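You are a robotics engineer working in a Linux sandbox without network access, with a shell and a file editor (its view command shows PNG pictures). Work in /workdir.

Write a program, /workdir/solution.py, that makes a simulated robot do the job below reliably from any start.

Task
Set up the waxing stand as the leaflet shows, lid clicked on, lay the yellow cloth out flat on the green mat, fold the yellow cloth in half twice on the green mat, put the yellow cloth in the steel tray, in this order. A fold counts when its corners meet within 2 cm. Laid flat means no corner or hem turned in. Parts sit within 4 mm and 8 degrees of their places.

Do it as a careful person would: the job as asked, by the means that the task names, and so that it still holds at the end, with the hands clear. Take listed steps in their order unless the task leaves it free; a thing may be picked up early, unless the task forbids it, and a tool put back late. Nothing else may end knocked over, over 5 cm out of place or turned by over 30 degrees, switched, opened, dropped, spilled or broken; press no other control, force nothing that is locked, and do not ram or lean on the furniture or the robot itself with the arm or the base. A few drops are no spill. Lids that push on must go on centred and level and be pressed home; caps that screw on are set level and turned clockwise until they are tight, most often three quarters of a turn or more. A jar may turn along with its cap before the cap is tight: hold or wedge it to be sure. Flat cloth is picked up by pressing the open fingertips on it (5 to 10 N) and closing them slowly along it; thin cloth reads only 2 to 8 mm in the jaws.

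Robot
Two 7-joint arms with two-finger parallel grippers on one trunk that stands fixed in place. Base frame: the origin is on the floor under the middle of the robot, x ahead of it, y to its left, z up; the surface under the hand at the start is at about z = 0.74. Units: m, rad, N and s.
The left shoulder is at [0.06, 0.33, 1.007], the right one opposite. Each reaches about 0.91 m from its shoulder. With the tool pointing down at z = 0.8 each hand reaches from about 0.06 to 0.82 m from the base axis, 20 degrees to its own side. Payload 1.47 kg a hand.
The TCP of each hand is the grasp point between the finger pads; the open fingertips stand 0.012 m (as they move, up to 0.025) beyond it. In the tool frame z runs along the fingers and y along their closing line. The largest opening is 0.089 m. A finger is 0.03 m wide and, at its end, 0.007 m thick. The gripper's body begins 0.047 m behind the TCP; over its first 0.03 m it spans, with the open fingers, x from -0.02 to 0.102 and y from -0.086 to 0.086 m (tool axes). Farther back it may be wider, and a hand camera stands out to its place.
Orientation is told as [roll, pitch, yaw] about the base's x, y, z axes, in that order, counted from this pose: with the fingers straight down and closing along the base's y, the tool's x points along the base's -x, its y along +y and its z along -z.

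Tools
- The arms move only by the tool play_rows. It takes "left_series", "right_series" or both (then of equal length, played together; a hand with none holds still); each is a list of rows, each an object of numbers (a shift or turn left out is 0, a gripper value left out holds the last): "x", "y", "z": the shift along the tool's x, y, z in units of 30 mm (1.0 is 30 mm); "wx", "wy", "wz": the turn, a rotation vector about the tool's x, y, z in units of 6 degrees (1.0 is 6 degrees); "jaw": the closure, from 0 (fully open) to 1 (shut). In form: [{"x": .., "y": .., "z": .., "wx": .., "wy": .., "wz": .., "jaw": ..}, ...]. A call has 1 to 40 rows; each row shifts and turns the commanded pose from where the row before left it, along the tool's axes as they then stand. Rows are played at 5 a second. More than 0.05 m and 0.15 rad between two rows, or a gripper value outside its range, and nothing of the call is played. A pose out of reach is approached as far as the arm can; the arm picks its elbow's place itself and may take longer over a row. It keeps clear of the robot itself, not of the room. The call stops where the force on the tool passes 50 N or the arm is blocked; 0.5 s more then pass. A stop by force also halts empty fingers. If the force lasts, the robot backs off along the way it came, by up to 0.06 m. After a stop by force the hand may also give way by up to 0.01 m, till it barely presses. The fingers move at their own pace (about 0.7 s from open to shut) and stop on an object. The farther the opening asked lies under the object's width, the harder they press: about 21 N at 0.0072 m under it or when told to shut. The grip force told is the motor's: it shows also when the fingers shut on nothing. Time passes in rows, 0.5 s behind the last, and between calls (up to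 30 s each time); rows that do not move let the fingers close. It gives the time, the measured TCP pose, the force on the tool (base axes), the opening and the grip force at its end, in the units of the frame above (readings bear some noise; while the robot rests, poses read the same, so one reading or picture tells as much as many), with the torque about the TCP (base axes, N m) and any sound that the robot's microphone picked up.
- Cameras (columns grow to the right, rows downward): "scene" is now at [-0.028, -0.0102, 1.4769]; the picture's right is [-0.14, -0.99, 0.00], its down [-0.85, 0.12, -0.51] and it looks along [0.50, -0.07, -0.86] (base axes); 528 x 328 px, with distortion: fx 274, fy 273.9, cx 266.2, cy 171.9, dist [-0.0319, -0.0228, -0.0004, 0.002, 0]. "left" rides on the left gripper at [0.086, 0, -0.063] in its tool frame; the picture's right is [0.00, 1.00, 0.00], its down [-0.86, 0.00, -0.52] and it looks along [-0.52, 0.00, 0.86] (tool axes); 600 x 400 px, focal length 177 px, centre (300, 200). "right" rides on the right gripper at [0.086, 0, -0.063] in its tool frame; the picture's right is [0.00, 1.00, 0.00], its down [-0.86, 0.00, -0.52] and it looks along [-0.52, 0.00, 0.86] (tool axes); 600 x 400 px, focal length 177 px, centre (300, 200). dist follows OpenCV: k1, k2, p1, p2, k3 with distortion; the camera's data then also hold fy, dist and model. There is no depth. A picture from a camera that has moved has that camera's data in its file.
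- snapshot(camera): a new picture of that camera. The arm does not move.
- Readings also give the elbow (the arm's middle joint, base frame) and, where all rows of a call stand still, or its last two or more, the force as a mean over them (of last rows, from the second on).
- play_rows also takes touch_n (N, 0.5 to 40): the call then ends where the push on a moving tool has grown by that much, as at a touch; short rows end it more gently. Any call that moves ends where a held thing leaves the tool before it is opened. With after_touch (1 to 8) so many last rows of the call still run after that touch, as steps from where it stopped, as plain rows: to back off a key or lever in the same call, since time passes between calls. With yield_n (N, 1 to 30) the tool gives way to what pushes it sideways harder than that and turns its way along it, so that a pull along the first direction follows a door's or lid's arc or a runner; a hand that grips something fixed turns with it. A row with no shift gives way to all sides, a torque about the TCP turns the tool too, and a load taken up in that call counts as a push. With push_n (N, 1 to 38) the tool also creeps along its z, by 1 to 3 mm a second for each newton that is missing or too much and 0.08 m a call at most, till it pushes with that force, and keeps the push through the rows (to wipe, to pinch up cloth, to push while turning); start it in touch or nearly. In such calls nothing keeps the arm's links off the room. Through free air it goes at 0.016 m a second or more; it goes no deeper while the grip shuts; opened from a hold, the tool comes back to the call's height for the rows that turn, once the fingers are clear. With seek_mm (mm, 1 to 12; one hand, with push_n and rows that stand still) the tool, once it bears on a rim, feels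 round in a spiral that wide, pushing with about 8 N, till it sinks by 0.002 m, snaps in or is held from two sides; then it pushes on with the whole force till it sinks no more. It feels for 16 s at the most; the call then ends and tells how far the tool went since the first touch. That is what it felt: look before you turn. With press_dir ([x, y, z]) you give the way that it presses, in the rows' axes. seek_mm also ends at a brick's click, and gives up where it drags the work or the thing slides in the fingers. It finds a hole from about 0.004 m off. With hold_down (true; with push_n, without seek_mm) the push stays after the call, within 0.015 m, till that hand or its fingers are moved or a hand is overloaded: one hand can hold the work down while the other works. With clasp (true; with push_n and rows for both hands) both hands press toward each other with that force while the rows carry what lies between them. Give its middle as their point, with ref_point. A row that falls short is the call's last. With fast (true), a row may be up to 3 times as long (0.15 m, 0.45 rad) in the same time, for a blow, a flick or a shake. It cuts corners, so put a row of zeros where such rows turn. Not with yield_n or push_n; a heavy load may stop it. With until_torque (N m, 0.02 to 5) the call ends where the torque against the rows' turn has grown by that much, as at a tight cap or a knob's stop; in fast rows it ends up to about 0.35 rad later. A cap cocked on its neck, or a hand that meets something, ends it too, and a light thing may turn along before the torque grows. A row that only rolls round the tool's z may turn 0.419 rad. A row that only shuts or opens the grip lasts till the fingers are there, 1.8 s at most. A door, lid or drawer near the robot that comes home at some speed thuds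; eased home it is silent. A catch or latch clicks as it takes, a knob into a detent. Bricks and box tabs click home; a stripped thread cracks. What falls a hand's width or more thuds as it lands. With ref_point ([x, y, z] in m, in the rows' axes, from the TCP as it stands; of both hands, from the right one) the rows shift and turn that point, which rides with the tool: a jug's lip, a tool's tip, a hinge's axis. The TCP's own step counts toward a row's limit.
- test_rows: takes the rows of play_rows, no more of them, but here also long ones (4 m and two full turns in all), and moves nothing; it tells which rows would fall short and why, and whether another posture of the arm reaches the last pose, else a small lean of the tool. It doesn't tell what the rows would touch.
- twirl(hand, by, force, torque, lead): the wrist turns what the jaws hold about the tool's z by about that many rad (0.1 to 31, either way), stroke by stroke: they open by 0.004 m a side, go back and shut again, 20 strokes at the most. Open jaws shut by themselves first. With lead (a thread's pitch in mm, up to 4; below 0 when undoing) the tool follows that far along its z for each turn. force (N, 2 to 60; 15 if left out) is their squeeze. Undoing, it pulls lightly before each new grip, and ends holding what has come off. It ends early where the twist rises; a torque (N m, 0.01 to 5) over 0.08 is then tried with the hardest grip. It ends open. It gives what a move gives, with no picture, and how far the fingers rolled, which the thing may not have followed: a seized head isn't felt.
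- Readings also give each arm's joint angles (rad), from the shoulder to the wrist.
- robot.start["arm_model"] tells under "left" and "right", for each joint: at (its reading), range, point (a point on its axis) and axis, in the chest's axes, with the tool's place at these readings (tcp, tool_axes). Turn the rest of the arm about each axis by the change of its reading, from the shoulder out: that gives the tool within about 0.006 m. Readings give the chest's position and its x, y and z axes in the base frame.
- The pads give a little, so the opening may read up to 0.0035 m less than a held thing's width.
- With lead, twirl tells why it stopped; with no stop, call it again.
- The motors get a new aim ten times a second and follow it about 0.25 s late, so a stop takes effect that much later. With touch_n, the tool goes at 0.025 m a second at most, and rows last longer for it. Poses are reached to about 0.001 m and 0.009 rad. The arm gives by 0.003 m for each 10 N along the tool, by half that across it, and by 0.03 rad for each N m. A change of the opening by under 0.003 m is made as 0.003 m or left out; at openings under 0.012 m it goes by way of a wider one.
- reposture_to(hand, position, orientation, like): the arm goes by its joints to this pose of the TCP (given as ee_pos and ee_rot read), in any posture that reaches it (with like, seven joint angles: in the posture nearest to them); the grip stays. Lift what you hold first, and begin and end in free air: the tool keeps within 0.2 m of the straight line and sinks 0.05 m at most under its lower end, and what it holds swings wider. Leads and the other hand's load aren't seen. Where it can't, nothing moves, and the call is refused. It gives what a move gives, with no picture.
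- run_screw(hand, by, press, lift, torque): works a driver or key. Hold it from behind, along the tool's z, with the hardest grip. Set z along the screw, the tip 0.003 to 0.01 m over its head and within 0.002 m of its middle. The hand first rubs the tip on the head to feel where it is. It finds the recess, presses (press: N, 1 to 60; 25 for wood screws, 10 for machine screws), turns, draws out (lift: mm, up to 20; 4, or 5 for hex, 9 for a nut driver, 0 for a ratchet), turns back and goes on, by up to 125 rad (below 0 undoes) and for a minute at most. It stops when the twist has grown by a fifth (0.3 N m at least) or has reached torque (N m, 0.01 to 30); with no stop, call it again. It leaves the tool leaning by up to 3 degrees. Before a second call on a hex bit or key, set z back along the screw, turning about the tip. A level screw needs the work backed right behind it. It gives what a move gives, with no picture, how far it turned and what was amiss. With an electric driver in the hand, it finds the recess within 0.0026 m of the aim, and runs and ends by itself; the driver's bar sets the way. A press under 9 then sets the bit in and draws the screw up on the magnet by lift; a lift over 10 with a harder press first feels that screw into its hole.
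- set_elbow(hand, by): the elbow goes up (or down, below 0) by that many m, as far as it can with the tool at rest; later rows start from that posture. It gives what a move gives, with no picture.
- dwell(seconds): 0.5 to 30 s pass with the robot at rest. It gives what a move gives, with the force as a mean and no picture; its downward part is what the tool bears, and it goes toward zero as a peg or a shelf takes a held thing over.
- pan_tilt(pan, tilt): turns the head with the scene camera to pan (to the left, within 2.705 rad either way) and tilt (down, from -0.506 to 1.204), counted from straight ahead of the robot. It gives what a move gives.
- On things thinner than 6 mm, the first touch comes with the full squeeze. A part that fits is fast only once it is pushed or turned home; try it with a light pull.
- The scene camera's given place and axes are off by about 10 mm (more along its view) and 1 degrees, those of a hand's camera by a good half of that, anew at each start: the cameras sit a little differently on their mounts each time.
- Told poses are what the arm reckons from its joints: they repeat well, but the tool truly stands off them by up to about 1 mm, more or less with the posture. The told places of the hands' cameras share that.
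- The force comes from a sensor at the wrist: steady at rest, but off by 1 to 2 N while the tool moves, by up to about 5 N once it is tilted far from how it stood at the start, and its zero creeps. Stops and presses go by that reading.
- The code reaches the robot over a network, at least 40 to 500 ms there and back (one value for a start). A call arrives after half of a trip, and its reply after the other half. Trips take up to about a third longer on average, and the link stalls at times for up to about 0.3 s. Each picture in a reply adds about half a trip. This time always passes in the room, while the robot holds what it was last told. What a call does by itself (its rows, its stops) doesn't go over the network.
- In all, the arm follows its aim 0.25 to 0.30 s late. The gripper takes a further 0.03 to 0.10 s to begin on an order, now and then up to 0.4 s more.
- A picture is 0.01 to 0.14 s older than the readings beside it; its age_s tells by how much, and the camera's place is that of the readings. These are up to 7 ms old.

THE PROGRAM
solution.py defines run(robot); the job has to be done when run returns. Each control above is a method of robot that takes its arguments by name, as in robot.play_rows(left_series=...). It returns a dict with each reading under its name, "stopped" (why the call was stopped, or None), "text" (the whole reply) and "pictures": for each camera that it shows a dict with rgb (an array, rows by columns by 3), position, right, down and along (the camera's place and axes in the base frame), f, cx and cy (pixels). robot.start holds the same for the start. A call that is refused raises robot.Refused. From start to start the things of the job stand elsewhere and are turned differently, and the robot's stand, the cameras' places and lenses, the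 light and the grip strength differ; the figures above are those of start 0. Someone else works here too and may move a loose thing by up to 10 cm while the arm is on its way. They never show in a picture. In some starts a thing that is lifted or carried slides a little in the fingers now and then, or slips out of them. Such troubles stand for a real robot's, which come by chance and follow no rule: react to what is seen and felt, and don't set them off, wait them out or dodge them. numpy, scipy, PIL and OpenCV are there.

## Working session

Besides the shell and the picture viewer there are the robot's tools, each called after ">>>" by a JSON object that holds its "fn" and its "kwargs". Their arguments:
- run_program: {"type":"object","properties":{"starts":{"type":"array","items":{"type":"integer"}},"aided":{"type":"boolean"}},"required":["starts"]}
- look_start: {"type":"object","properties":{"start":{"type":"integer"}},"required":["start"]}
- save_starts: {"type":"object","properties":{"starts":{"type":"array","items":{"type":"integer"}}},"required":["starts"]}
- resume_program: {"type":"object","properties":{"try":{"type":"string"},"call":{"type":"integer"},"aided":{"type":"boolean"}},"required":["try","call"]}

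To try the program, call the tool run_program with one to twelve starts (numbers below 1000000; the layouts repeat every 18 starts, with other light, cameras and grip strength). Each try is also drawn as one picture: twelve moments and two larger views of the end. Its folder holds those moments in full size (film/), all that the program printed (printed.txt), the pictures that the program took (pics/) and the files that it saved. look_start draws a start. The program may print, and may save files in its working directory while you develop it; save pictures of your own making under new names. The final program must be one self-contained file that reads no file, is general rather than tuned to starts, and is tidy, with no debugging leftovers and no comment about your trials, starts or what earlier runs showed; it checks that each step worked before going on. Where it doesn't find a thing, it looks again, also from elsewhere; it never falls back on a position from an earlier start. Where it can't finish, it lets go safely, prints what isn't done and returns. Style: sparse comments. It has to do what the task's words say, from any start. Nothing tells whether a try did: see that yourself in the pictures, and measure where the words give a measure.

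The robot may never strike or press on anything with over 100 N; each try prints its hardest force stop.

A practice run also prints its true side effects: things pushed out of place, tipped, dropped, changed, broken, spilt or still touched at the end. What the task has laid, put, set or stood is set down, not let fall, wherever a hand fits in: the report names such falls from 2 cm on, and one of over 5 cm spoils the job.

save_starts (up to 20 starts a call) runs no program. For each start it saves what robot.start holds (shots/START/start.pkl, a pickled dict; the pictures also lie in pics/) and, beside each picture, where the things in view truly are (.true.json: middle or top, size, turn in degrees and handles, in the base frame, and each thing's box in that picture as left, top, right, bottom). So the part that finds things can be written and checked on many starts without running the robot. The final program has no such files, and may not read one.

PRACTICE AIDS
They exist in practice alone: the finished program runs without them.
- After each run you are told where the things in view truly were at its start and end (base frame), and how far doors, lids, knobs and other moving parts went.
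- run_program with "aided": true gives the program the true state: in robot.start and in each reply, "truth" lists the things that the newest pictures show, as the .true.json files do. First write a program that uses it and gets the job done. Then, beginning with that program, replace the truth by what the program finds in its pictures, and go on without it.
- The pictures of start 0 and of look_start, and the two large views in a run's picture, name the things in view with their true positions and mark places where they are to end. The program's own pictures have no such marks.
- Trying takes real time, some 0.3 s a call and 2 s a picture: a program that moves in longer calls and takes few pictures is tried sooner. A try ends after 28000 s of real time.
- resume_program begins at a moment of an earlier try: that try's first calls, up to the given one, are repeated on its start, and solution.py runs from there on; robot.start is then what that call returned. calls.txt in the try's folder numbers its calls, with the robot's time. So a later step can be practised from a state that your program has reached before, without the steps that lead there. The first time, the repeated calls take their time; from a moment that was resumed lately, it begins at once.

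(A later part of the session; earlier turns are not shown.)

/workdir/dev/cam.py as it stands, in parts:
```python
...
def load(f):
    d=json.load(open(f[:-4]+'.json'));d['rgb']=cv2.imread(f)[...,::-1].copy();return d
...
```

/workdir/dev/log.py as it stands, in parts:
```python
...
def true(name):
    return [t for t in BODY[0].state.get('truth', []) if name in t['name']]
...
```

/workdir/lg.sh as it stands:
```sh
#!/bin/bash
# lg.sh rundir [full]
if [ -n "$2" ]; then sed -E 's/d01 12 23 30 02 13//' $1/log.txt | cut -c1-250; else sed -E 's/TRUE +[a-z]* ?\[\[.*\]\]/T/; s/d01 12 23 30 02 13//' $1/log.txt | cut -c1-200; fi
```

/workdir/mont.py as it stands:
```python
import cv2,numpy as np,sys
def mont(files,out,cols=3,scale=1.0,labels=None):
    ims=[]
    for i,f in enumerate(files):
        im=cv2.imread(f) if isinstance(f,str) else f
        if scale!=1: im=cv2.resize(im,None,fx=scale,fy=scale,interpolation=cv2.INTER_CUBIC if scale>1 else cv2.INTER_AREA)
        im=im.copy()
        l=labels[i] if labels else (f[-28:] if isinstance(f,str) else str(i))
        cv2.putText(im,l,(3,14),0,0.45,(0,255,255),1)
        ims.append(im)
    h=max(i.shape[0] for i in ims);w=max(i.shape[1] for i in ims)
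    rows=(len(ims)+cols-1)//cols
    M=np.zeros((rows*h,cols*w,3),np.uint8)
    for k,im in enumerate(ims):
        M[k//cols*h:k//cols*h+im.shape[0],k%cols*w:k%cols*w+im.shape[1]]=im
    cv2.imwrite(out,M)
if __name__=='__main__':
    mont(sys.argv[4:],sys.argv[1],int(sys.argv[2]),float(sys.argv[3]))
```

```bash
cd /workdir; cat dev/stand.py
```

```text
PLATE_TOP = 0.748
RING, SLOTS = -0.085, (0.005, 0.095)


class Part:
    """A part of the stand. Each grip is the turn of the hand against the part, the width and a cost."""

    def __init__(self, name, shape, height, grips, finger_floor, seat, foot, entry):
        self.name, self.shape, self.height, self.grips = name, shape, height, grips
        self.finger_floor, self.seat, self.foot, self.entry = finger_floor, seat, foot, entry
        self.seated = shape.lifted(foot - TABLE)

    def cloud(self, place, foot=TABLE):
        top = min(self.height, self.shape.points[:, 2].max() - TABLE + 0.003)
        return np.r_[prism(self.shape.outline, place, foot, foot + top),
                     prism(circle(0.009, 8), place, foot + top, foot + self.height)]


def all_round(width):
    return [(turn, width, 0) for turn in np.arange(24) * np.pi / 12]


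REST = Shape(rectangle(0.016, 0.07), 0.788, 'blue', 0.2, solid_from=0.743)
REST.points[:, 2] = np.interp(np.abs(REST.points[:, 1]), [0.0215, 0.022, 0.027], [0.78, 0.789, 0.794])
REST_GRIPS = [(np.pi / 2, 0.016, 0), (-np.pi / 2, 0.016, 0), (0, 0.07, 1.5), (np.pi, 0.07, 1.5)]
POT = Part('pot', Shape(circle(0.0237), 0.798, 'red', 0.25, rim=True), 0.058, all_round(0.05), 0.026,
           RING, PLATE_TOP, 0.03)
LID = Part('lid', Shape(circle(0.028), 0.756, 'red', 0.3, solid_from=0.742), 0.016, all_round(0.056), 0.0025,
           RING, 0.798, 0.02)
DAUBER = Part('dauber', Shape(circle(0.0205), 0.78, 'orange', 0.15), 0.074, all_round(0.018), 0.045, RING, 0.774, 0.05)
RESTS = [Part(name, REST, 0.054, REST_GRIPS, 0.017, slot, PLATE_TOP, 0.024)
         for name, slot in zip(('first rest', 'second rest'), SLOTS)]
BILLET = Part('billet', Shape(rectangle(0.14, 0.04), 0.764, 'bright', 0.4, cell=0.003), 0.024,
              [(0, 0.04, 0), (np.pi, 0.04, 0)], 0.003, np.mean(SLOTS), 0.788, 0.024)
BILLET.seated = Shape(BILLET.shape.outline, 0.812, 'warm', 0.04, cell=0.003)
PARTS = [POT, LID, DAUBER, *RESTS, BILLET]


class Stand:
    """Sets up the waxing stand with the left hand."""
    hand = 'left'

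    def __init__(self, site):
        self.site, self.body = site, site.body
        self.plate = None
        self.loose = {}
        self.pot_offset = np.zeros(3)
        self.left = list(PARTS)

    def overview(self, attempt=0):
        site = self.site
        spots = ([(0.12, 0.22, 1.6, 0), (0.12, 0.42, 3.1, 0.35), (-0.03, 0.38, 0.6, 0)],
                 [(0.1, 0.05, 1.0, 0), (0.18, 0.3, 3.1, 0.45), (0.05, 0.5, 4.6, 0)])[attempt % 2]
        return [site.look_from(self.hand, at(site.mat[:2] + (x, y), TABLE + 0.31), yaw, np.array([lean, 0]), jaw=1)
                for x, y, yaw, lean in spots]

    def area(self):
        return self.site.mat[:2] + [-0.2, -0.15], self.site.mat[:2] + [0.36, 0.7]

    def find_parts(self, views):
        self.loose.clear()
        for shape in dict.fromkeys(part.shape for part in reversed(self.left)):
            parts = [part for part in self.left if part.shape is shape]
            for part, place in zip(parts, shape.search(views, *self.area(), len(parts), self.taken_up)):
                self.note(part, shape.fit(views, place, (3, 2))[0])

    def taken_up(self, xy):
        """Where no further part can be standing."""
        taken = self.site.behind_leaflet(xy)
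        for place, half in [(self.plate, (0.125, 0.05))] + [
                (self.loose[p.name], p.shape.outline.max(0) + 0.005) for p in self.left if p.name in self.loose]:
            taken |= np.all(np.abs(turned(xy - place[:2], -place[2])) < half, -1)
        return taken

    def note(self, part, place):
        self.loose[part.name] = place
        self.site.obstacles[part.name] = part.cloud(place)

    def find_plate(self, views):
        site = self.site
        for place in PLATE.search(views, *self.area()):
            views = [site.look_from(self.hand, at(placed([[along, 0.0]], place)[0], TABLE + 0.21), place[2] + np.pi / 2)
                     for along in (-0.06, 0.06)]
            place, share = PLATE.fit(views, place)
            if share > 0.5:
                self.plate = min((place + [0, 0, turn] for turn in (0, np.pi)), key=lambda p: -self.slot_marks(views, p))
                site.obstacles['plate'] = np.r_[
                    prism(circle(0.032), self.seat(RING), PLATE_TOP, 0.77),
                    np.concatenate([prism(rectangle(0.028, 0.084), self.seat(s), PLATE_TOP, 0.762) for s in SLOTS])]
                return True
        return False

    @staticmethod
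    def slot_marks(views, place):
        """How much straight edge there is where the outer slot would be with the plate lying this way round."""
        across = np.arange(-0.018, 0.0181, 0.001) + SLOTS[1]
        grid = np.stack(np.meshgrid(across, np.linspace(-0.03, 0.03, 25), [0.758]), -1)[:, :, 0]
        total = 0
        for view in views:
            px = view.project(placed(grid, place))
            if view.shows(px).all():
                total += np.abs(np.median(np.diff(sample(view.tone('bright'), px), axis=1), axis=0)).sum()
        return total

    def seat(self, along):
        return np.r_[placed([[along, 0.0]], self.plate)[0], self.plate[2]]

    def target(self, part):
        return self.seat(part.seat) + {LID: 1, DAUBER: 0.5}.get(part, 0) * self.pot_offset

    def survey(self, mat_views):
        site = self.site
        for attempt in range(3):
            views = self.overview(attempt)
            site.calibrate(self.hand, mat_views + views)
            if site.leaflet is None:
                site.note_leaflet(views + mat_views[-1:])
            if self.plate is not None or self.find_plate(views):
                self.find_parts(views)
                if len(self.loose) == len(self.left):
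                    return
        if self.plate is None:
            raise Trouble('the base plate is not to be seen')

    def inspect(self, shape, place, within):
        """Finds an outline from straight above, near the given place."""
        long = shape.radius > 0.05
        yaw = place[2] + np.pi / 2 if long else None
        if long and np.cos(yaw - azimuth(self.hand, place)) > 0:
            yaw += np.pi
        for _ in range(3):
            view = self.site.look_from(self.hand, at(place, shape.z + (0.2 if long else 0.16)), yaw, jaw=0)
            found = shape.near([view], place, within)
            if found is None or np.linalg.norm(found[:2] - place[:2]) < 0.008:
                break
            place = found
        return found

    def locate(self, part):
        for attempt in range(4):
            place = self.inspect(part.shape, self.loose[part.name], 0.02) if part.name in self.loose else None
            if place is not None:
                self.note(part, place)
                return place
            self.find_parts(self.overview(attempt))
        raise Trouble(f'the {part.name} is not to be found')

    def holds(self, part, place, foot, turns, width, lean):
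        """Poses of the hand that hold the part at this place."""
        depth, drop = min(0.012, part.height / 2), 0.015 * abs(np.sin(lean))
        for turn in turns:
            yaw = own_yaw(self.hand, place, place[2] + turn)
            pose = Pose(at(place, foot + part.finger_floor + depth * np.cos(lean) + drop), yaw, lean * heading(yaw))
            yield pose.shifted((depth - fingertip(width)) * pose.R[:, 2])

    def cost(self, pose, width, cloud, lift):
        cost = max(strain(self.hand, pose), strain(self.hand, pose.shifted(lift * UP)))
        if np.isfinite(cost):
            room = min(self.site.room(pose.shifted(z * UP), width, cloud) for z in (0, lift / 2))
            cost += 300 * max(0, 0.012 - room) + 50 * (room < 0.001)
        return cost + 0.15 * abs(pose.yaw - self.body.aim[self.hand].yaw)

    def plan(self, part, place, foot):
        """The best pair of poses for taking the part and for setting it in."""
        cloud, seat = self.site.cloud(but=[part.name]), self.target(part)
        around = self.site.cloud(but=[part.name, 'plate'] + [p.name for p in PARTS if p.seat == part.seat])
        best = (np.inf,)
        for lean in sorted(np.arange(-0.9, 0.91, 0.075), key=abs):
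            if 5 * abs(lean) > best[0]:
                break
            for width in {grip[1] for grip in part.grips}:
                turns, _, extra = zip(*(grip for grip in part.grips if grip[1] == width))
                gap = min(OPENING, width + 0.022)
                take = min((self.cost(p, gap, cloud, part.height), i, p)
                           for i, p in enumerate(self.holds(part, place, foot, turns, width, lean)))
                if take[0] < best[0]:
                    put = min((self.cost(p, width + 0.012, around, 0.04), i, p)
                              for i, p in enumerate(self.holds(part, seat, part.foot, turns, width, lean)))
                    best = min(best, (take[0] + put[0] + extra[0], width, gap, take[2], put[2]), key=lambda b: b[0])
        if not np.isfinite(best[0]):
            raise Trouble(f'the {part.name} is out of reach')
        return best[1:]

    def take(self, part, shape, place, foot):
        """Grips the part if it is still at its place; gives its width and the poses here and at its seat."""
        body, site, hand = self.body, self.site, self.hand
        width, gap, take, put = self.plan(part, place, foot)
        above = take.shifted((part.height - part.finger_floor + 0.012) * UP)
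        if not site.travel(hand, above, floor=0.85, jaw=jaw_for(gap), but=[part.name]):
            return None
        now = shape.near([site.look(hand)], place, 0.006)
        log('check', part.name, now is not None and (now - place).round(4), 'lean', take.lean.round(2), 'w', width)
        if now is None or np.linalg.norm(now[:2] - place[:2]) > 0.0045:
            return None
        if self.lower(take, 6, step=0.01) < 0.002:
            body.grip([hand], np.linspace(jaw_for(gap), jaw_for(width - 0.01), 5))
            body.grip([hand], [1])
            if self.holding(width):
                return width, take, put
            body.grip([hand], [jaw_for(gap)] * 3)
        body.go(hand, above)
        return None

    def lower(self, goal, force, step=0.004):
        """Goes down until the hand bears on something, twice to be sure; gives its height over the goal."""
        height = np.inf
        for _ in range(4):
            arrived = self.body.go(self.hand, goal, step=step, rest=1, touch_n=force)
            before, height = height, self.body.pose(self.hand).p[2] - goal.p[2]
            if arrived or before - height < 0.002:
                break
        return height

    def holding(self, width):
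        return abs(self.body.width(self.hand) - width + 0.001) < 0.004 and 'left the tool' not in str(self.body.state['stopped'])

    def carry(self, part, width, foot, put):
        site, here = self.site, self.body.aim[self.hand]
        cloud = site.cloud(but=['leaflet'])
        path = np.linspace(here.p[:2], put.p[:2], 20)
        near = np.linalg.norm(cloud[:, None, :2] - path, axis=-1).min(1) < part.shape.radius + 0.03
        floor = cloud[near, 2].max(initial=TABLE) + 0.018 + here.p[2] - foot
        self.body.go(self.hand, here.shifted(0.02 * UP), step=0.01)
        arrived = self.holding(width) and site.travel(self.hand, put.shifted((part.entry + 0.008) * UP), floor, step=0.03)
        return arrived and self.holding(width)

    def set_in(self, part, put):
        """Lowers the held part into its seat; tells whether it went in."""
        body, hand = self.body, self.hand
        height = self.lower(put.shifted(-0.005 * UP), 4) - 0.005
        log('touch', part.name, round(height, 4))
        if height > (0.011 if part is BILLET else 0.007):
            body.grip([hand], [1] * 3, push_n=8, seek_mm=6, press_dir=[float(v) for v in -put.R[2]])
            height = body.pose(hand).p[2] - put.p[2]
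            log('seek', part.name, (body.pose(hand).p - put.p).round(4), body.force(hand))
        return height < (0.016 if part in (POT, DAUBER) else 0.012)

    def press(self, snaps, most):
        """Presses down a millimetre at a time until the lid is heard to snap."""
        start = self.body.aim[self.hand]
        for depth in np.arange(0.001, 0.013, 0.001):
            if self.body.snaps > snaps or self.body.force(self.hand)[2] > most:
                break
            self.body.go(self.hand, start.shifted(-depth * UP), rest=1)

    def press_lid_home(self, place, snaps):
        pose = min((Pose(at(place, LID.seated.z + fingertip(0.036)), own_yaw(self.hand, place, yaw), lean)
                    for yaw in np.arange(12) * np.pi / 6 for lean in [(0, 0)]),
                   key=lambda p: self.cost(p, 0.036, self.site.cloud(but=['pot', 'lid']), 0.03))
        self.site.travel(self.hand, pose.shifted(0.025 * UP), jaw=jaw_for(0.036), but=['pot', 'lid'])
        self.lower(pose.shifted(-0.003 * UP), 4)
        self.press(snaps, 30)
        self.body.go(self.hand, pose.shifted(0.03 * UP), step=0.015)

    def let_go(self, part, width):
        body, hand = self.body, self.hand
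        if body.force(hand)[2] > 3:
            body.go(hand, body.pose(hand))
        body.grip([hand], [jaw_for(width + 0.012)] * 3)
        body.go(hand, body.aim[hand].shifted((part.height - part.finger_floor + 0.02) * UP), step=0.015)

    def put_back(self, part, width, take):
        body, hand = self.body, self.hand
        body.go(hand, body.aim[hand].shifted(0.02 * UP), step=0.01)
        self.site.travel(hand, take.shifted(0.02 * UP), floor=body.aim[hand].p[2] + 0.02, step=0.03)
        self.lower(take.shifted(-0.004 * UP), 4)
        self.let_go(part, width)

    def fit(self, part):
        body, site, hand = self.body, self.site, self.hand
        seat, snaps, misplaced = self.seat(part.seat), body.snaps, None
        for _ in range(7):
            shape, place, foot = misplaced or (part.shape, self.locate(part), TABLE)
            grip = self.take(part, shape, place, foot)
            if grip is None:
                continue
            width, take, put = grip
            truth(self, part, 'taken')
            misplaced = None
            site.obstacles.pop(part.name, None)
            carried = self.carry(part, width, foot, put)
            truth(self, part, 'carried' if carried else 'LOST')
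            if not (carried and self.set_in(part, put)):
                if self.holding(width):
                    self.put_back(part, width, take)
                continue
            if part is LID:
                self.press(snaps, 18)
            self.let_go(part, width)
            site.obstacles[part.name] = part.cloud(seat, part.foot)
            place = self.inspect(part.seated, seat, 0.008 if part is not BILLET else 0.02)
            log('seen', part.name, place is not None and (place - seat).round(4))
            truth(self, part, 'set')
            if place is None:
                self.loose.pop(part.name, None)
            elif part in (DAUBER, BILLET) and np.linalg.norm(place[:2] - self.target(part)[:2]) > 0.0024:
                misplaced = part.seated, place, part.foot
            else:
                for _ in range(2):
                    if part is LID and body.snaps == snaps:
                        self.press_lid_home(place, snaps)
                if part is LID and body.snaps == snaps:
                    raise Trouble('the lid did not click on')
                if part in (POT, LID):
                    self.pot_offset = np.r_[place[:2] - seat[:2], 0]
                return
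        raise Trouble(f'the {part.name} could not be set in')

    def set_up(self):
        while self.left:
            self.fit(self.left[0])
            self.loose.pop(self.left.pop(0).name, None)
```

```bash
cd /workdir; mkdir -p v; ls runs/038_start0/pics | head -40; cat runs/038_start0/log.txt | cut -c1-260; cat start0/pics/000_scene.true.json 2>/dev/null | python3 -c "
import json,sys
d=json.load(sys.stdin)
for t in d if isinstance(d,list) else d.values():
    if 'cloth' in str(t) or 'tray' in str(t): print(t)
"; ls shots | head -30
```

```text
000_left.json
000_left.png
000_right.json
000_right.png
000_scene.json
000_scene.png
007_scene.json
007_scene.png
009_left.json
009_left.png
012_left.json
012_left.png
014_left.json
014_left.png
018_left.json
018_left.png
021_left.json
021_left.png
025_right.json
025_right.png
028_right.json
028_right.png
030_right.json
030_right.png
033_right.json
033_right.png
035_right.json
035_right.png
038_scene.json
038_scene.png
041_scene.json
041_scene.png
043_right.json
043_right.png
062_left.json
062_left.png
  13.4 #5 mat [ 0.4401 -0.0695  0.0046]
  58.9 #28 CHECKPOINT calibrated
  58.9 #28 [ 0.434  -0.0566 -0.0003] [0.7045 0.1545 0.0125]
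  65.9 #34 heap [ 0.3343 -0.4046] [ 0.3992 -0.4421] False
  84.7 #40 pinched [(array([ 0.4001, -0.4421,  0.7725]), array([0.01, 0.  ]), 0.0063)]
  86.0 #41 lifted [0.0027]
  86.0 #41    TRUE  [[0.422, -0.415, 0.745], [0.355, -0.455, 0.781], [0.427, -0.458, 0.779], [0.568, -0.409, 0.741]] open 0.25 top 0.798 d01 12 23 30 02 13 [86, 72, 154, 146, 55, 222]
  98.2 #46 trailed
  98.2 #46    TRUE  [[0.422, -0.053, 0.769], [0.549, -0.251, 0.785], [0.518, -0.131, 0.744], [0.499, -0.049, 0.745]] open 0.24 top 0.805 d01 12 23 30 02 13 [236, 131, 84, 81, 126, 212]
 101.7 #48 tip [ 0.4297 -0.067 ] [ 0.8092 -0.5875]
 112.3 #53 pinched [(array([ 0.4929, -0.1149,  0.7719]), array([-0., -0.]), 0.0092)]
 114.8 #55 lifted [0.0088]
 114.8 #55    TRUE  [[0.472, -0.056, 0.752], [0.549, -0.251, 0.785], [0.526, -0.135, 0.744], [0.498, -0.051, 0.746]] open 0.22 top 0.796 d01 12 23 30 02 13 [212, 125, 89, 27, 96, 210]
0
1
10
11
12
13
14
15
16
17
2
3
4
5
6
7
8
9Traceback (most recent call last):
  File "<string>", line 3, in <module>
    d=json.load(sys.stdin)
    return loads(fp.read(),
        cls=cls, object_hook=object_hook,
        parse_float=parse_float, parse_int=parse_int,
        parse_constant=parse_constant, object_pairs_hook=object_pairs_hook, **kw)
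    return _default_decoder.decode(s)
           ~~~~~~~~~~~~~~~~~~~~~~~^^^
    obj, end = self.raw_decode(s, idx=_w(s, 0).end())
               ~~~~~~~~~~~~~~~^^^^^^^^^^^^^^^^^^^^^^^
    raise JSONDecodeError("Expecting value", s, err.value) from None
json.decoder.JSONDecodeError: Expecting value: line 1 column 1 (char 0)
```

View /workdir/runs/038_start0/film.png

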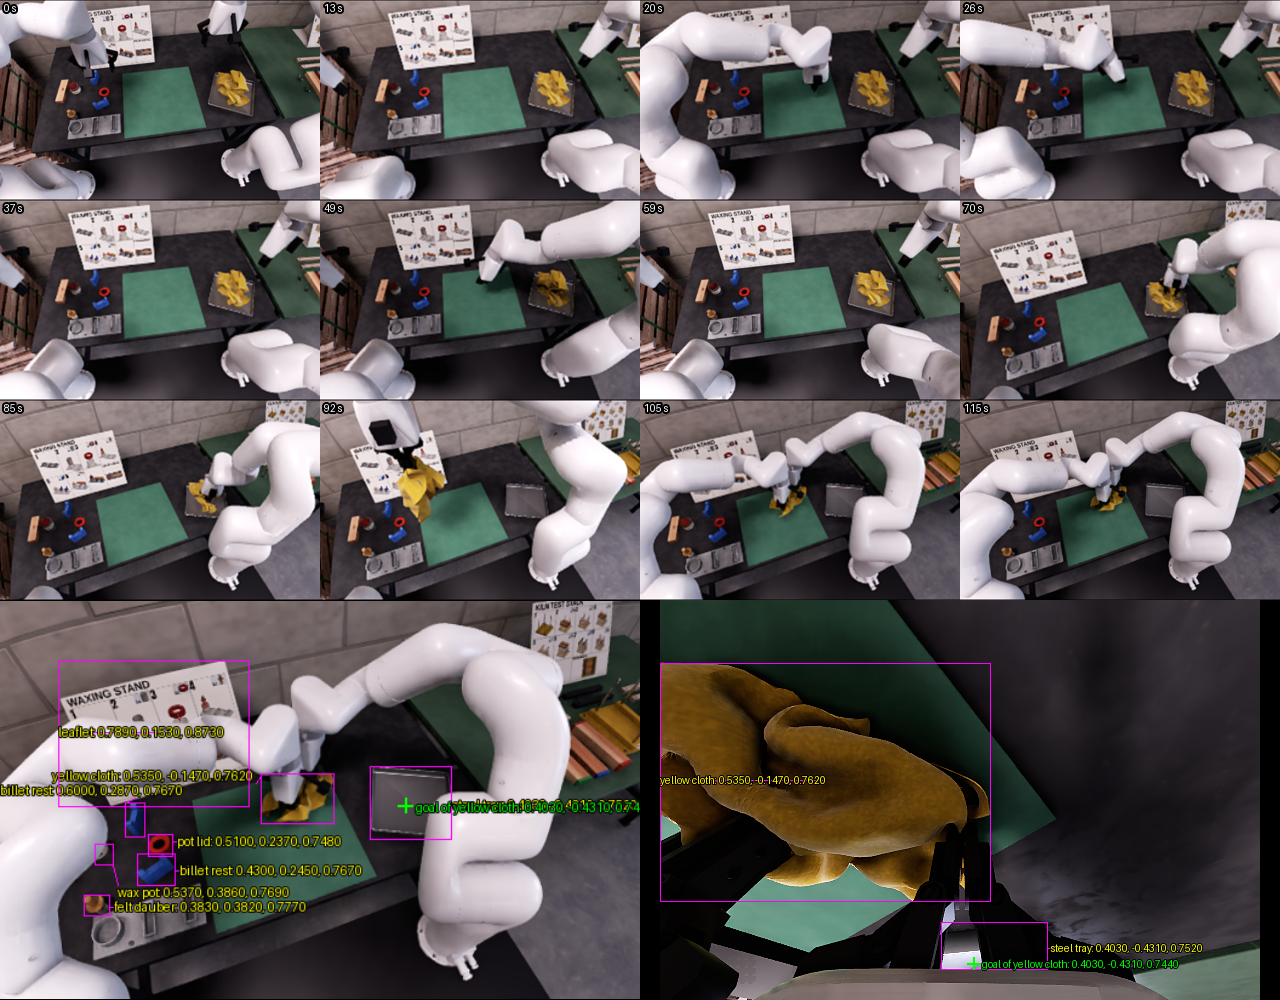

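```bash
cd /workdir; python3 mont.py v/a.png 2 1 runs/038_start0/pics/043_right.png runs/038_start5/pics/*_right.png 2>/dev/null; for s in 0 1 2 3 4 5 6 7 8 10 11 13; do ls runs/038_start$s/pics/*_right.png | tail -1; done; python3 mont.py v/a.png 3 0.8 $(for s in 0 1 2 3 4 5 6 7 8 10 11 13; do ls runs/038_start$s/pics/*_right.png | sed -n 7p; done); python3 - <<'E'
import pickle,json,glob
d=json.load(open(glob.glob('/workdir/shots/0/pics/*scene.true.json')[0]))
for t in (d if isinstance(d,list) else sum([v for v in d.values() if isinstance(v,list)],[])):
    if isinstance(t,dict) and ('cloth' in t.get('name','') or 'tray' in t.get('name','')): print(t)
E
```

```text
runs/038_start0/pics/043_right.png
runs/038_start1/pics/051_right.png
runs/038_start2/pics/055_right.png
runs/038_start3/pics/044_right.png
runs/038_start4/pics/043_right.png
runs/038_start5/pics/057_right.png
runs/038_start6/pics/041_right.png
runs/038_start7/pics/047_right.png
runs/038_start8/pics/056_right.png
runs/038_start10/pics/043_right.png
runs/038_start11/pics/061_right.png
runs/038_start13/pics/045_right.png
{'name': 'yellow cloth', 'centre': [0.429, -0.445, 0.763], 'corners': [[0.565, -0.412, 0.741], [0.341, -0.397, 0.745], [0.337, -0.497, 0.763], [0.469, -0.527, 0.769]], 'top_z': 0.8, 'own_corners': [[0.423, -0.402, 0.745], [0.339, -0.497, 0.774], [0.42, -0.467, 0.774], [0.565, -0.412, 0.741]], 'lies_open': 0.28, 'box': [356, 115, 412, 175]}
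{'name': 'wax tray', 'top': [0.403, -0.431, 0.744], 'size': [0.214, 0.214], 'yaw': -117.0}
{'name': 'steel tray', 'centre': [0.403, -0.431, 0.752], 'size': [0.22, 0.22, 0.025], 'yaw': -117.0, 'tilt': 0, 'foot_top_z': [0.74, 0.765], 'box': [342, 118, 420, 193]}
```

View /workdir/v/a.png

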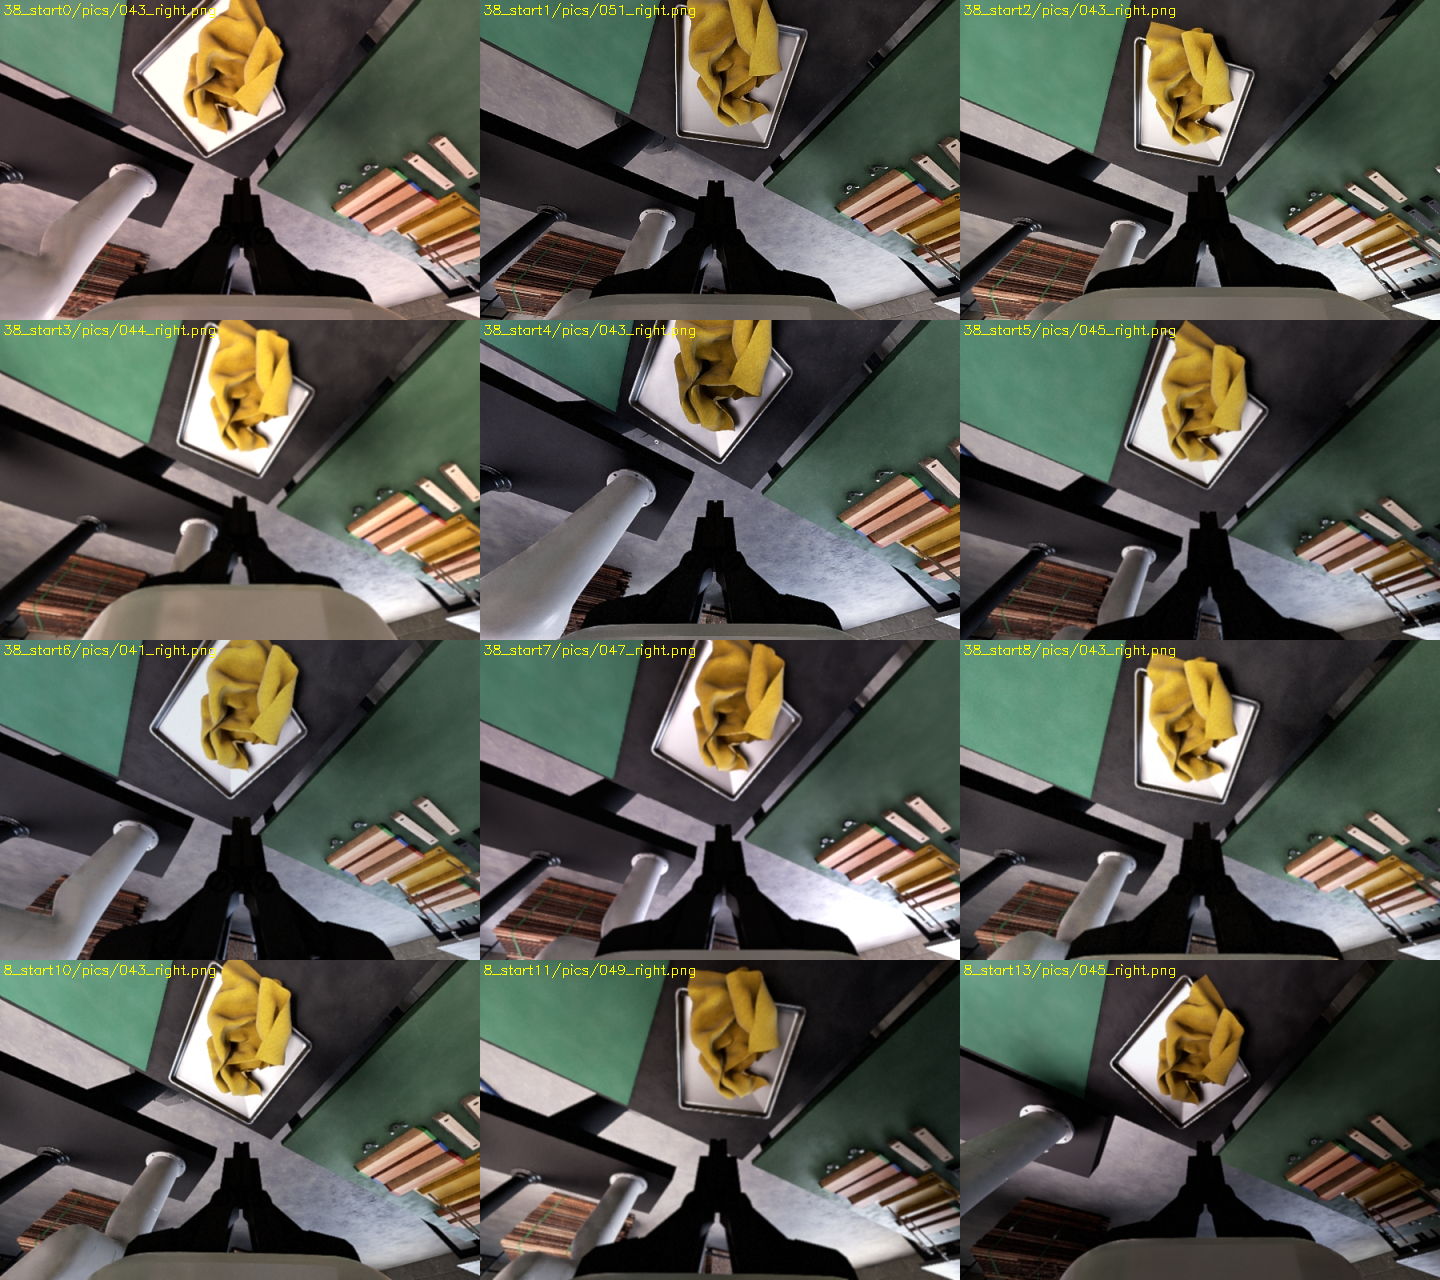

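```bash
cd /workdir; for s in 0 5 12; do echo == $s; ./lg.sh runs/036_start$s 1 | sed -n 4,40p | cut -c1-215; done; grep -n "def take_heap" -A75 runs/036_start0/solution.py | head -120
```

```text
== 0
  82.1 #38 pinched right [ 0.4633 -0.4579  0.7708] [-0.0024 -0.0038] 0.004 [0.  0.3 4.4]
  85.2 #40 lifted [0.0021]
  85.2 #40    TRUE  [[0.427, -0.41, 0.745], [0.337, -0.497, 0.773], [0.425, -0.464, 0.8], [0.568, -0.412, 0.741]] open 0.27 top 0.8  [128, 98, 163, 141, 77, 248]
  96.3 #45 trailed
  96.3 #45    TRUE  [[0.455, -0.041, 0.744], [0.426, -0.084, 0.744], [0.555, -0.218, 0.805], [0.517, -0.147, 0.744]] open 0.25 top 0.805  [52, 196, 101, 123, 212, 111]
 102.2 #49 tip [ 0.4539 -0.0435] [ 0.4971 -0.8677]
 111.3 #53 pinched right [ 0.4668 -0.0665  0.7689] [0.0001 0.0058] 0.0 [-1.6  1.5  6.1]
 113.8 #55 lifted [0.0]
 113.8 #55    TRUE  [[0.455, -0.041, 0.744], [0.423, -0.08, 0.744], [0.539, -0.23, 0.805], [0.517, -0.147, 0.744]] open 0.26 top 0.805  [50, 199, 105, 123, 216, 115]
 118.9 #59 tip [ 0.4542 -0.0435] [ 0.4548 -0.8906]
 128.0 #63 pinched right [ 0.4673 -0.0703  0.7691] [0.0018 0.0009] 0.0 [-0.2  1.1  5.6]
 130.5 #65 lifted [0.0]
 130.5 #65    TRUE  [[0.455, -0.041, 0.744], [0.423, -0.078, 0.744], [0.538, -0.233, 0.805], [0.517, -0.147, 0.744]] open 0.26 top 0.805  [49, 202, 108, 123, 218, 117]
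 135.3 #69 tip [ 0.4544 -0.0435] [ 0.4474 -0.8943]
 144.4 #73 pinched right [ 0.4675 -0.0694  0.769 ] [ 0.0027 -0.0009] 0.0 [-1.1  1.3  5.8]
 147.0 #75 lifted [0.0]
 147.0 #75    TRUE  [[0.456, -0.042, 0.744], [0.423, -0.076, 0.744], [0.536, -0.234, 0.803], [0.517, -0.147, 0.744]] open 0.26 top 0.803  [47, 203, 107, 121, 216, 118]
 149.7 #77 FAILED
== 5
  93.9 #40 pinched right [ 0.6477 -0.2669  0.7707] [0.0045 0.0003] 0.0032 [-0.1  0.7  5.1]
  96.7 #42 lifted [0.0021]
  96.7 #42    TRUE  [[0.594, -0.244, 0.745], [0.55, -0.364, 0.774], [0.605, -0.304, 0.771], [0.723, -0.181, 0.741]] open 0.28 top 0.803  [131, 81, 173, 144, 66, 254]
 112.5 #48 trailed
 112.5 #48    TRUE  [[0.462, 0.123, 0.744], [0.493, 0.023, 0.744], [0.605, -0.028, 0.744], [0.639, 0.037, 0.744]] open 0.31 top 0.783  [105, 123, 73, 197, 208, 147]
 119.4 #52 tip [0.4623 0.1215] [ 0.4503 -0.8929]
 129.3 #56 pinched right [0.4749 0.0979 0.7686] [-0.0005  0.0054] 0.0018 [-0.3  2.6  4.1]
 132.1 #58 lifted [0.0018]
 132.1 #58    TRUE  [[0.475, 0.095, 0.764], [0.493, 0.023, 0.744], [0.605, -0.028, 0.744], [0.639, 0.038, 0.744]] open 0.31 top 0.782  [77, 123, 74, 175, 180, 147]
 142.2 #63 trailed
 142.2 #63    TRUE  [[0.654, -0.107, 0.764], [0.477, 0.042, 0.751], [0.467, 0.135, 0.748], [0.546, 0.12, 0.749]] open 0.34 top 0.786  [232, 94, 80, 252, 306, 104]
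 145.4 #65 tip [0.4646 0.1786] [ 0.4003 -0.9164]
 155.3 #69 pinched left [0.4762 0.1523 0.7709] [ 0.0008 -0.0018] 0.0046 [-1.6  2.8  5.5]
 158.7 #71 lifted [0.0024]
 158.7 #71    TRUE  [[0.654, -0.106, 0.764], [0.477, 0.041, 0.752], [0.47, 0.143, 0.744], [0.546, 0.12, 0.75]] open 0.33 top 0.788  [230, 103, 80, 251, 310, 105]
 164.3 #74 hanging 0.33
 164.3 #74    TRUE  [[0.384, -0.133, 1.008], [0.39, 0.124, 0.87], [0.38, 0.193, 0.981], [0.413, 0.045, 0.776]] open 0.14 top 1.024  [292, 131, 255, 294, 327, 125]
 171.2 #79 laid
 171.2 #79    TRUE  [[0.654, -0.131, 0.753], [0.534, 0.13, 0.749], [0.641, 0.179, 0.75], [0.427, 0.035, 0.744]] open 0.47 top 0.771  [287, 118, 258, 281, 310, 143]
 176.8 #83 tip [0.428 0.036] [0.9882 0.1532]
 188.0 #88 pinched left [0.4901 0.0433 0.7691] [-0.0072  0.0009] 0.0021 [-4.  -0.9  5.5]
 190.8 #90 lifted [0.0021]
 190.8 #90    TRUE  [[0.653, -0.132, 0.752], [0.533, 0.129, 0.744], [0.636, 0.172, 0.778], [0.476, 0.043, 0.747]] open 0.45 top 0.787  [287, 117, 208, 249, 306, 103]
 195.4 #92 hanging 0.24
 195.4 #92    TRUE  [[0.384, -0.088, 1.058], [0.403, 0.148, 0.928], [0.442, 0.086, 0.844], [0.368, 0.158, 1.04]] open 0.15 top 1.075  [270, 111, 222, 247, 282, 118]
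 202.6 #97 laid
 202.6 #97    TRUE  [[0.653, -0.086, 0.752], [0.413, -0.056, 0.744], [0.488, 0.098, 0.744], [0.637, 0.136, 0.744]] open 0.58 top 0.78  [242, 171, 154, 223, 247, 295]
 212.2 #103 share 0.720188888888889 True
 212.2 #103    TRUE  [[0.681, -0.08, 0.756], [0.413, -0.056, 0.744], [0.488, 0.098, 0.744], [0.704, 0.185, 0.759]] open 0.62 top 0.78  [269, 171, 233, 266, 263, 378]
 212.2 #103 CHECKPOINT laid
 228.7 #109 pinched left [0.4496 0.1249 0.7705] [0.0072 0.0086] 0.0101 [-1.7  1.6  3.8]
 233.7 #111 pinched right [ 0.4346 -0.0325  0.7686] [0.0022 0.0049] 0.0021 [-5.4 -4.1 11.2]
 236.5 #113 lifted [0.0101, 0.0021]
 236.5 #113    TRUE  [[0.68, -0.081, 0.756], [0.437, -0.034, 0.768], [0.489, 0.095, 0.744], [0.703, 0.185, 0.759]] open 0.6 top 0.785  [248, 141, 233, 267, 260, 345]
 240.8 #116    >> play_rows ['stops so far: 1, the hardest at 54 N', 'stopped in row 1 (left hand): the force on the tool passed its limit at 54 N (the readings are from after the stop) (hand on the other arm); the 
 242.7 #117    >> play_rows ['stops so far: 1, the hardest at 54 N']
 243.8 #118    >> play_rows ['stops so far: 2, the hardest at 68 N', 'stopped in row 1 (left hand): the force on the tool passed its limit at 68 N (the readings are from after the stop) (hand on the other arm); the 
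== 12
  79.8 #39 pinched right [ 0.6435 -0.3748  0.7706] [ 0.0081 -0.0057] 0.0084 [-1.  -0.6  6.3]
  82.3 #41 lifted [0.0084]
  82.3 #41    TRUE  [[0.574, -0.393, 0.745], [0.624, -0.511, 0.774], [0.63, -0.418, 0.773], [0.646, -0.269, 0.745]] open 0.27 top 0.82  [131, 93, 152, 143, 67, 245]
  94.3 #47 trailed
  94.3 #47    TRUE  [[0.504, -0.062, 0.754], [0.503, -0.095, 0.743], [0.668, -0.177, 0.744], [0.634, -0.091, 0.764]] open 0.21 top 0.807  [35, 184, 95, 134, 201, 133]
 100.1 #51 tip [ 0.5075 -0.0649] [ 0.4316 -0.9021]
 109.1 #55 pinched right [ 0.5193 -0.0871  0.7704] [0.0041 0.0076] 0.0017 [-0.9  3.   4.7]
 111.6 #57 lifted [0.0017]
 111.6 #57    TRUE  [[0.519, -0.086, 0.766], [0.507, -0.098, 0.743], [0.668, -0.176, 0.743], [0.636, -0.09, 0.766]] open 0.23 top 0.784  [29, 179, 95, 117, 176, 131]
 121.2 #62 trailed
 121.2 #62    TRUE  [[0.654, -0.203, 0.765], [0.488, -0.011, 0.759], [0.449, -0.004, 0.744], [0.498, 0.019, 0.746]] open 0.36 top 0.776  [254, 42, 54, 272, 286, 34]
 124.7 #64 tip [0.4014 0.0208] [ 0.609  -0.7932]
 133.7 #68 pinched left [ 0.4177 -0.0028  0.7701] [-0.004  0.002] 0.0041 [-2.4  2.3  5.7]
 136.2 #70 lifted [0.0036]
 136.2 #70    TRUE  [[0.653, -0.203, 0.764], [0.49, -0.015, 0.759], [0.439, 0.018, 0.748], [0.497, 0.02, 0.745]] open 0.34 top 0.781  [249, 62, 58, 273, 308, 38]
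 141.2 #73 hanging 0.33
 141.2 #73    TRUE  [[0.379, -0.233, 1.007], [0.4, -0.01, 0.95], [0.394, 0.136, 1.003], [0.407, -0.063, 0.768]] open 0.18 top 1.019  [231, 155, 308, 295, 369, 190]
 147.0 #78 laid
 147.0 #78    TRUE  [[0.653, -0.228, 0.752], [0.609, -0.008, 0.743], [0.653, 0.133, 0.759], [0.422, -0.052, 0.744]] open 0.53 top 0.775  [225, 149, 296, 291, 361, 192]
 152.4 #82 tip [ 0.424  -0.0518] [ 0.9996 -0.0265]
 160.9 #86 pinched left [ 0.4878 -0.056   0.7689] [-0.0012 -0.007 ] 0.0019 [-4.3  0.7  5.3]
 163.4 #88 lifted [0.0019]
 163.4 #88    TRUE  [[0.652, -0.228, 0.752], [0.609, -0.008, 0.743], [0.657, 0.14, 0.744], [0.474, -0.054, 0.744]] open 0.5 top 0.782  [224, 156, 267, 249, 368, 143]
 167.9 #90 hanging 0.24
 167.9 #90    TRUE  [[0.381, -0.185, 1.057], [0.374, -0.18, 0.851], [0.427, 0.091, 0.811], [0.376, 0.053, 1.033]] open 0.17 top 1.074  [206, 279, 231, 239, 373, 296]
 174.5 #95 laid
 174.5 #95    TRUE  [[0.655, -0.184, 0.752], [0.48, -0.18, 0.743], [0.419, 0.09, 0.744], [0.634, 0.035, 0.744]] open 0.66 top 0.772  [175, 277, 222, 220, 362, 264]
 184.1 #101 share 0.42255555555555563 False
 184.1 #101    TRUE  [[0.644, -0.182, 0.744], [0.48, -0.18, 0.743], [0.419, 0.09, 0.744], [0.641, 0.037, 0.744]] open 0.72 top 0.772  [164, 277, 228, 219, 353, 270]
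 184.1 #101 CHECKPOINT laid
 196.7 #106    >> play_rows ['stops so far: 1, the hardest at 50 N', 'stopped in row 5 (right hand): the force on the tool passed its limit at 50 N (the readings are from after the stop) (hand on the other arm); the
 198.7 #107    >> play_rows ['stops so far: 1, the hardest at 50 N']
 201.4 #108    >> play_rows ['stops so far: 1, the hardest at 50 N']
 201.4 #108 pinched left [0.439  0.0688 0.7701] [0.028  0.0869] 0.0053 [-3.2  7.7  6. ]
 203.4 #109    >> play_rows ['stops so far: 1, the hardest at 50 N']
 204.6 #110    >> play_rows ["right hand out of reach, approached as far as the arm can: row 1 (row 1: the arm would meet the robot's body; short by 0.002 m and 0.0 rad)", 'stops so far: 1, the hardest at 50 N']
 204.6 #110 pinched right [ 0.4263 -0.0346  0.7855] [0.0122 0.0172] 0.0372 [ 3.4 -5.3  0.4]
1112:    def take_heap(self):
1113-        point = self.find()
1114-        for attempt in range(4):
1115-            seen = self.look_at('right', point, 0.25, z=TABLE + 0.025, least=0.45)
1116-            point = seen.thickest() if seen else self.find()
1117-            way = heading(self.body.aim['right'].yaw + np.pi / 2 + 0.8 * attempt) * (0.02 + 0.004 * attempt)
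1118-            if seen and self.pinch({'right': Pinch(point - way, point + way, centred=True)}, top=TABLE + 0.03):
1119-                return
1120-        raise Trouble('the cloth could not be picked up')
1121-
1122-    def trail(self):
1123-        """Lets the cloth hang from the right hand and draws it out over the mat."""
1124-        here, top = self.body.aim['right'], 1.205
1125-        start, end = self.spot(-0.11, 0.11, top), self.spot(0.13, -0.14, 0.79)
1126-        way = [at((here.p + start) / 2, top) if here.p[1] > start[1] - 0.1 else at(here.p, top), start]
1127-        way += list(np.linspace(start - 0.03 * UP, end, 4)[1:])
1128-        yaws = np.linspace(here.yaw, -2.3, len(way))
1129-        self.carry({'right': [self.held('right', p, yaw) for p, yaw in zip(way, yaws)]}, step=0.04)
1130-        log('trailed'); cloth_truth()
1131-        return unit(start[:2] - end[:2])
1132-
1133-    def take_tip(self, hand, way, near, yaw=None, **place):
1134-        for attempt in range(3):
1135-            seen = self.look_at(hand, near, 0.2, yaw)
1136-            if not seen:
1137-                return False
1138-            near, inward = seen.tip(way)
1139-            log('tip', near, inward); show(seen, near)
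1140-            if self.pinch({hand: Pinch.at_tip(near, inward, yaw, **place)}):
1141-                return True
1142-            self.let_go(hand)
1143-        return False
1144-
1145-    def lay(self, apart, depth, full=False):
1146-        """Lets the cloth hang between the hands and lays it down away from the robot."""
1147-        body, half = self.body, 0.15 - 0.021
1148-        top = MAT_TOP + SHUT + depth + 0.015
1149-        here = {h: body.aim[h] for h in HANDS}
1150-        gap = min(apart, np.linalg.norm(here['left'].p - here['right'].p))
1151-
1152-        def poses(ahead, z, gap, yaw):
1153-            return {h: [self.held(h, self.spot(ahead, side * gap / 2, z), side * yaw)] for h, side in SIDE.items()}
1154-
1155-        first = poses(-0.14, top, gap, 1.2)
1156-        self.carry({h: [self.held(h, at(here[h].toward(first[h][0], 0.5).p, (top + TABLE) / 2 + 0.03),
1157-                                  (here[h].yaw + first[h][0].yaw) / 2)] + first[h] for h in HANDS})
1158-        if gap < apart - 0.003:
1159-            self.carry(poses(-0.14, top, apart, 1.2), step=0.006, touch_n=4)
1160-            gap = np.linalg.norm(body.aim['left'].p - body.aim['right'].p) - (0.006 if body.state['stopped'] else 0)
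1161-        log('hanging', round(gap, 3)); cloth_truth(); self.site.look('scene')
1162-        for ahead, z, yaw in ((-0.14, top - 0.03, 1.2), (-0.03, top - 0.14, 1.8), (half - 0.05, 0.81, 2.36), (half, 0.777, 2.36)):
1163-            self.carry(poses(ahead, z, gap, yaw))
1164-        log('laid'); cloth_truth()
1165-
1166-    def release(self):
1167-        body = self.body
1168-        body.grip(HANDS, [jaw_for(0.02)])
1169-        out = {h: at(0.045 * unit([1, side]), 0) for h, side in SIDE.items()}
1170-        body.follow({h: [self.held(h, body.aim[h].p + out[h] + z * UP, body.aim[h].yaw) for z in (0, 0.05)] for h in HANDS}, step=0.012)
1171-
1172-    def open_up(self):
1173-        """From any state to hanging by two neighbouring corners, and down on the mat."""
1174-        self.aside('left')
1175-        self.take_heap()
1176-        way = self.trail()
1177-        self.let_go('right')
1178-        if not self.take_tip('right', way, self.spot(-0.08, 0.08, 0)[:2]):
1179-            return False
1180-        way = self.trail()
1181-        if not self.take_tip('left', way, self.spot(-0.08, 0.08, 0)[:2], 0.8):
1182-            return False
1183-        self.lay(0.33, 0.25)
1184-        self.let_go('left')
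1185-        if not self.take_tip('left', np.array([-1.0, 0]), self.spot(-0.06, 0, 0)[:2], 1.57, begin=0.02, end=0.065):
1186-            return False
1187-        self.lay(0.24, 0.3)
```

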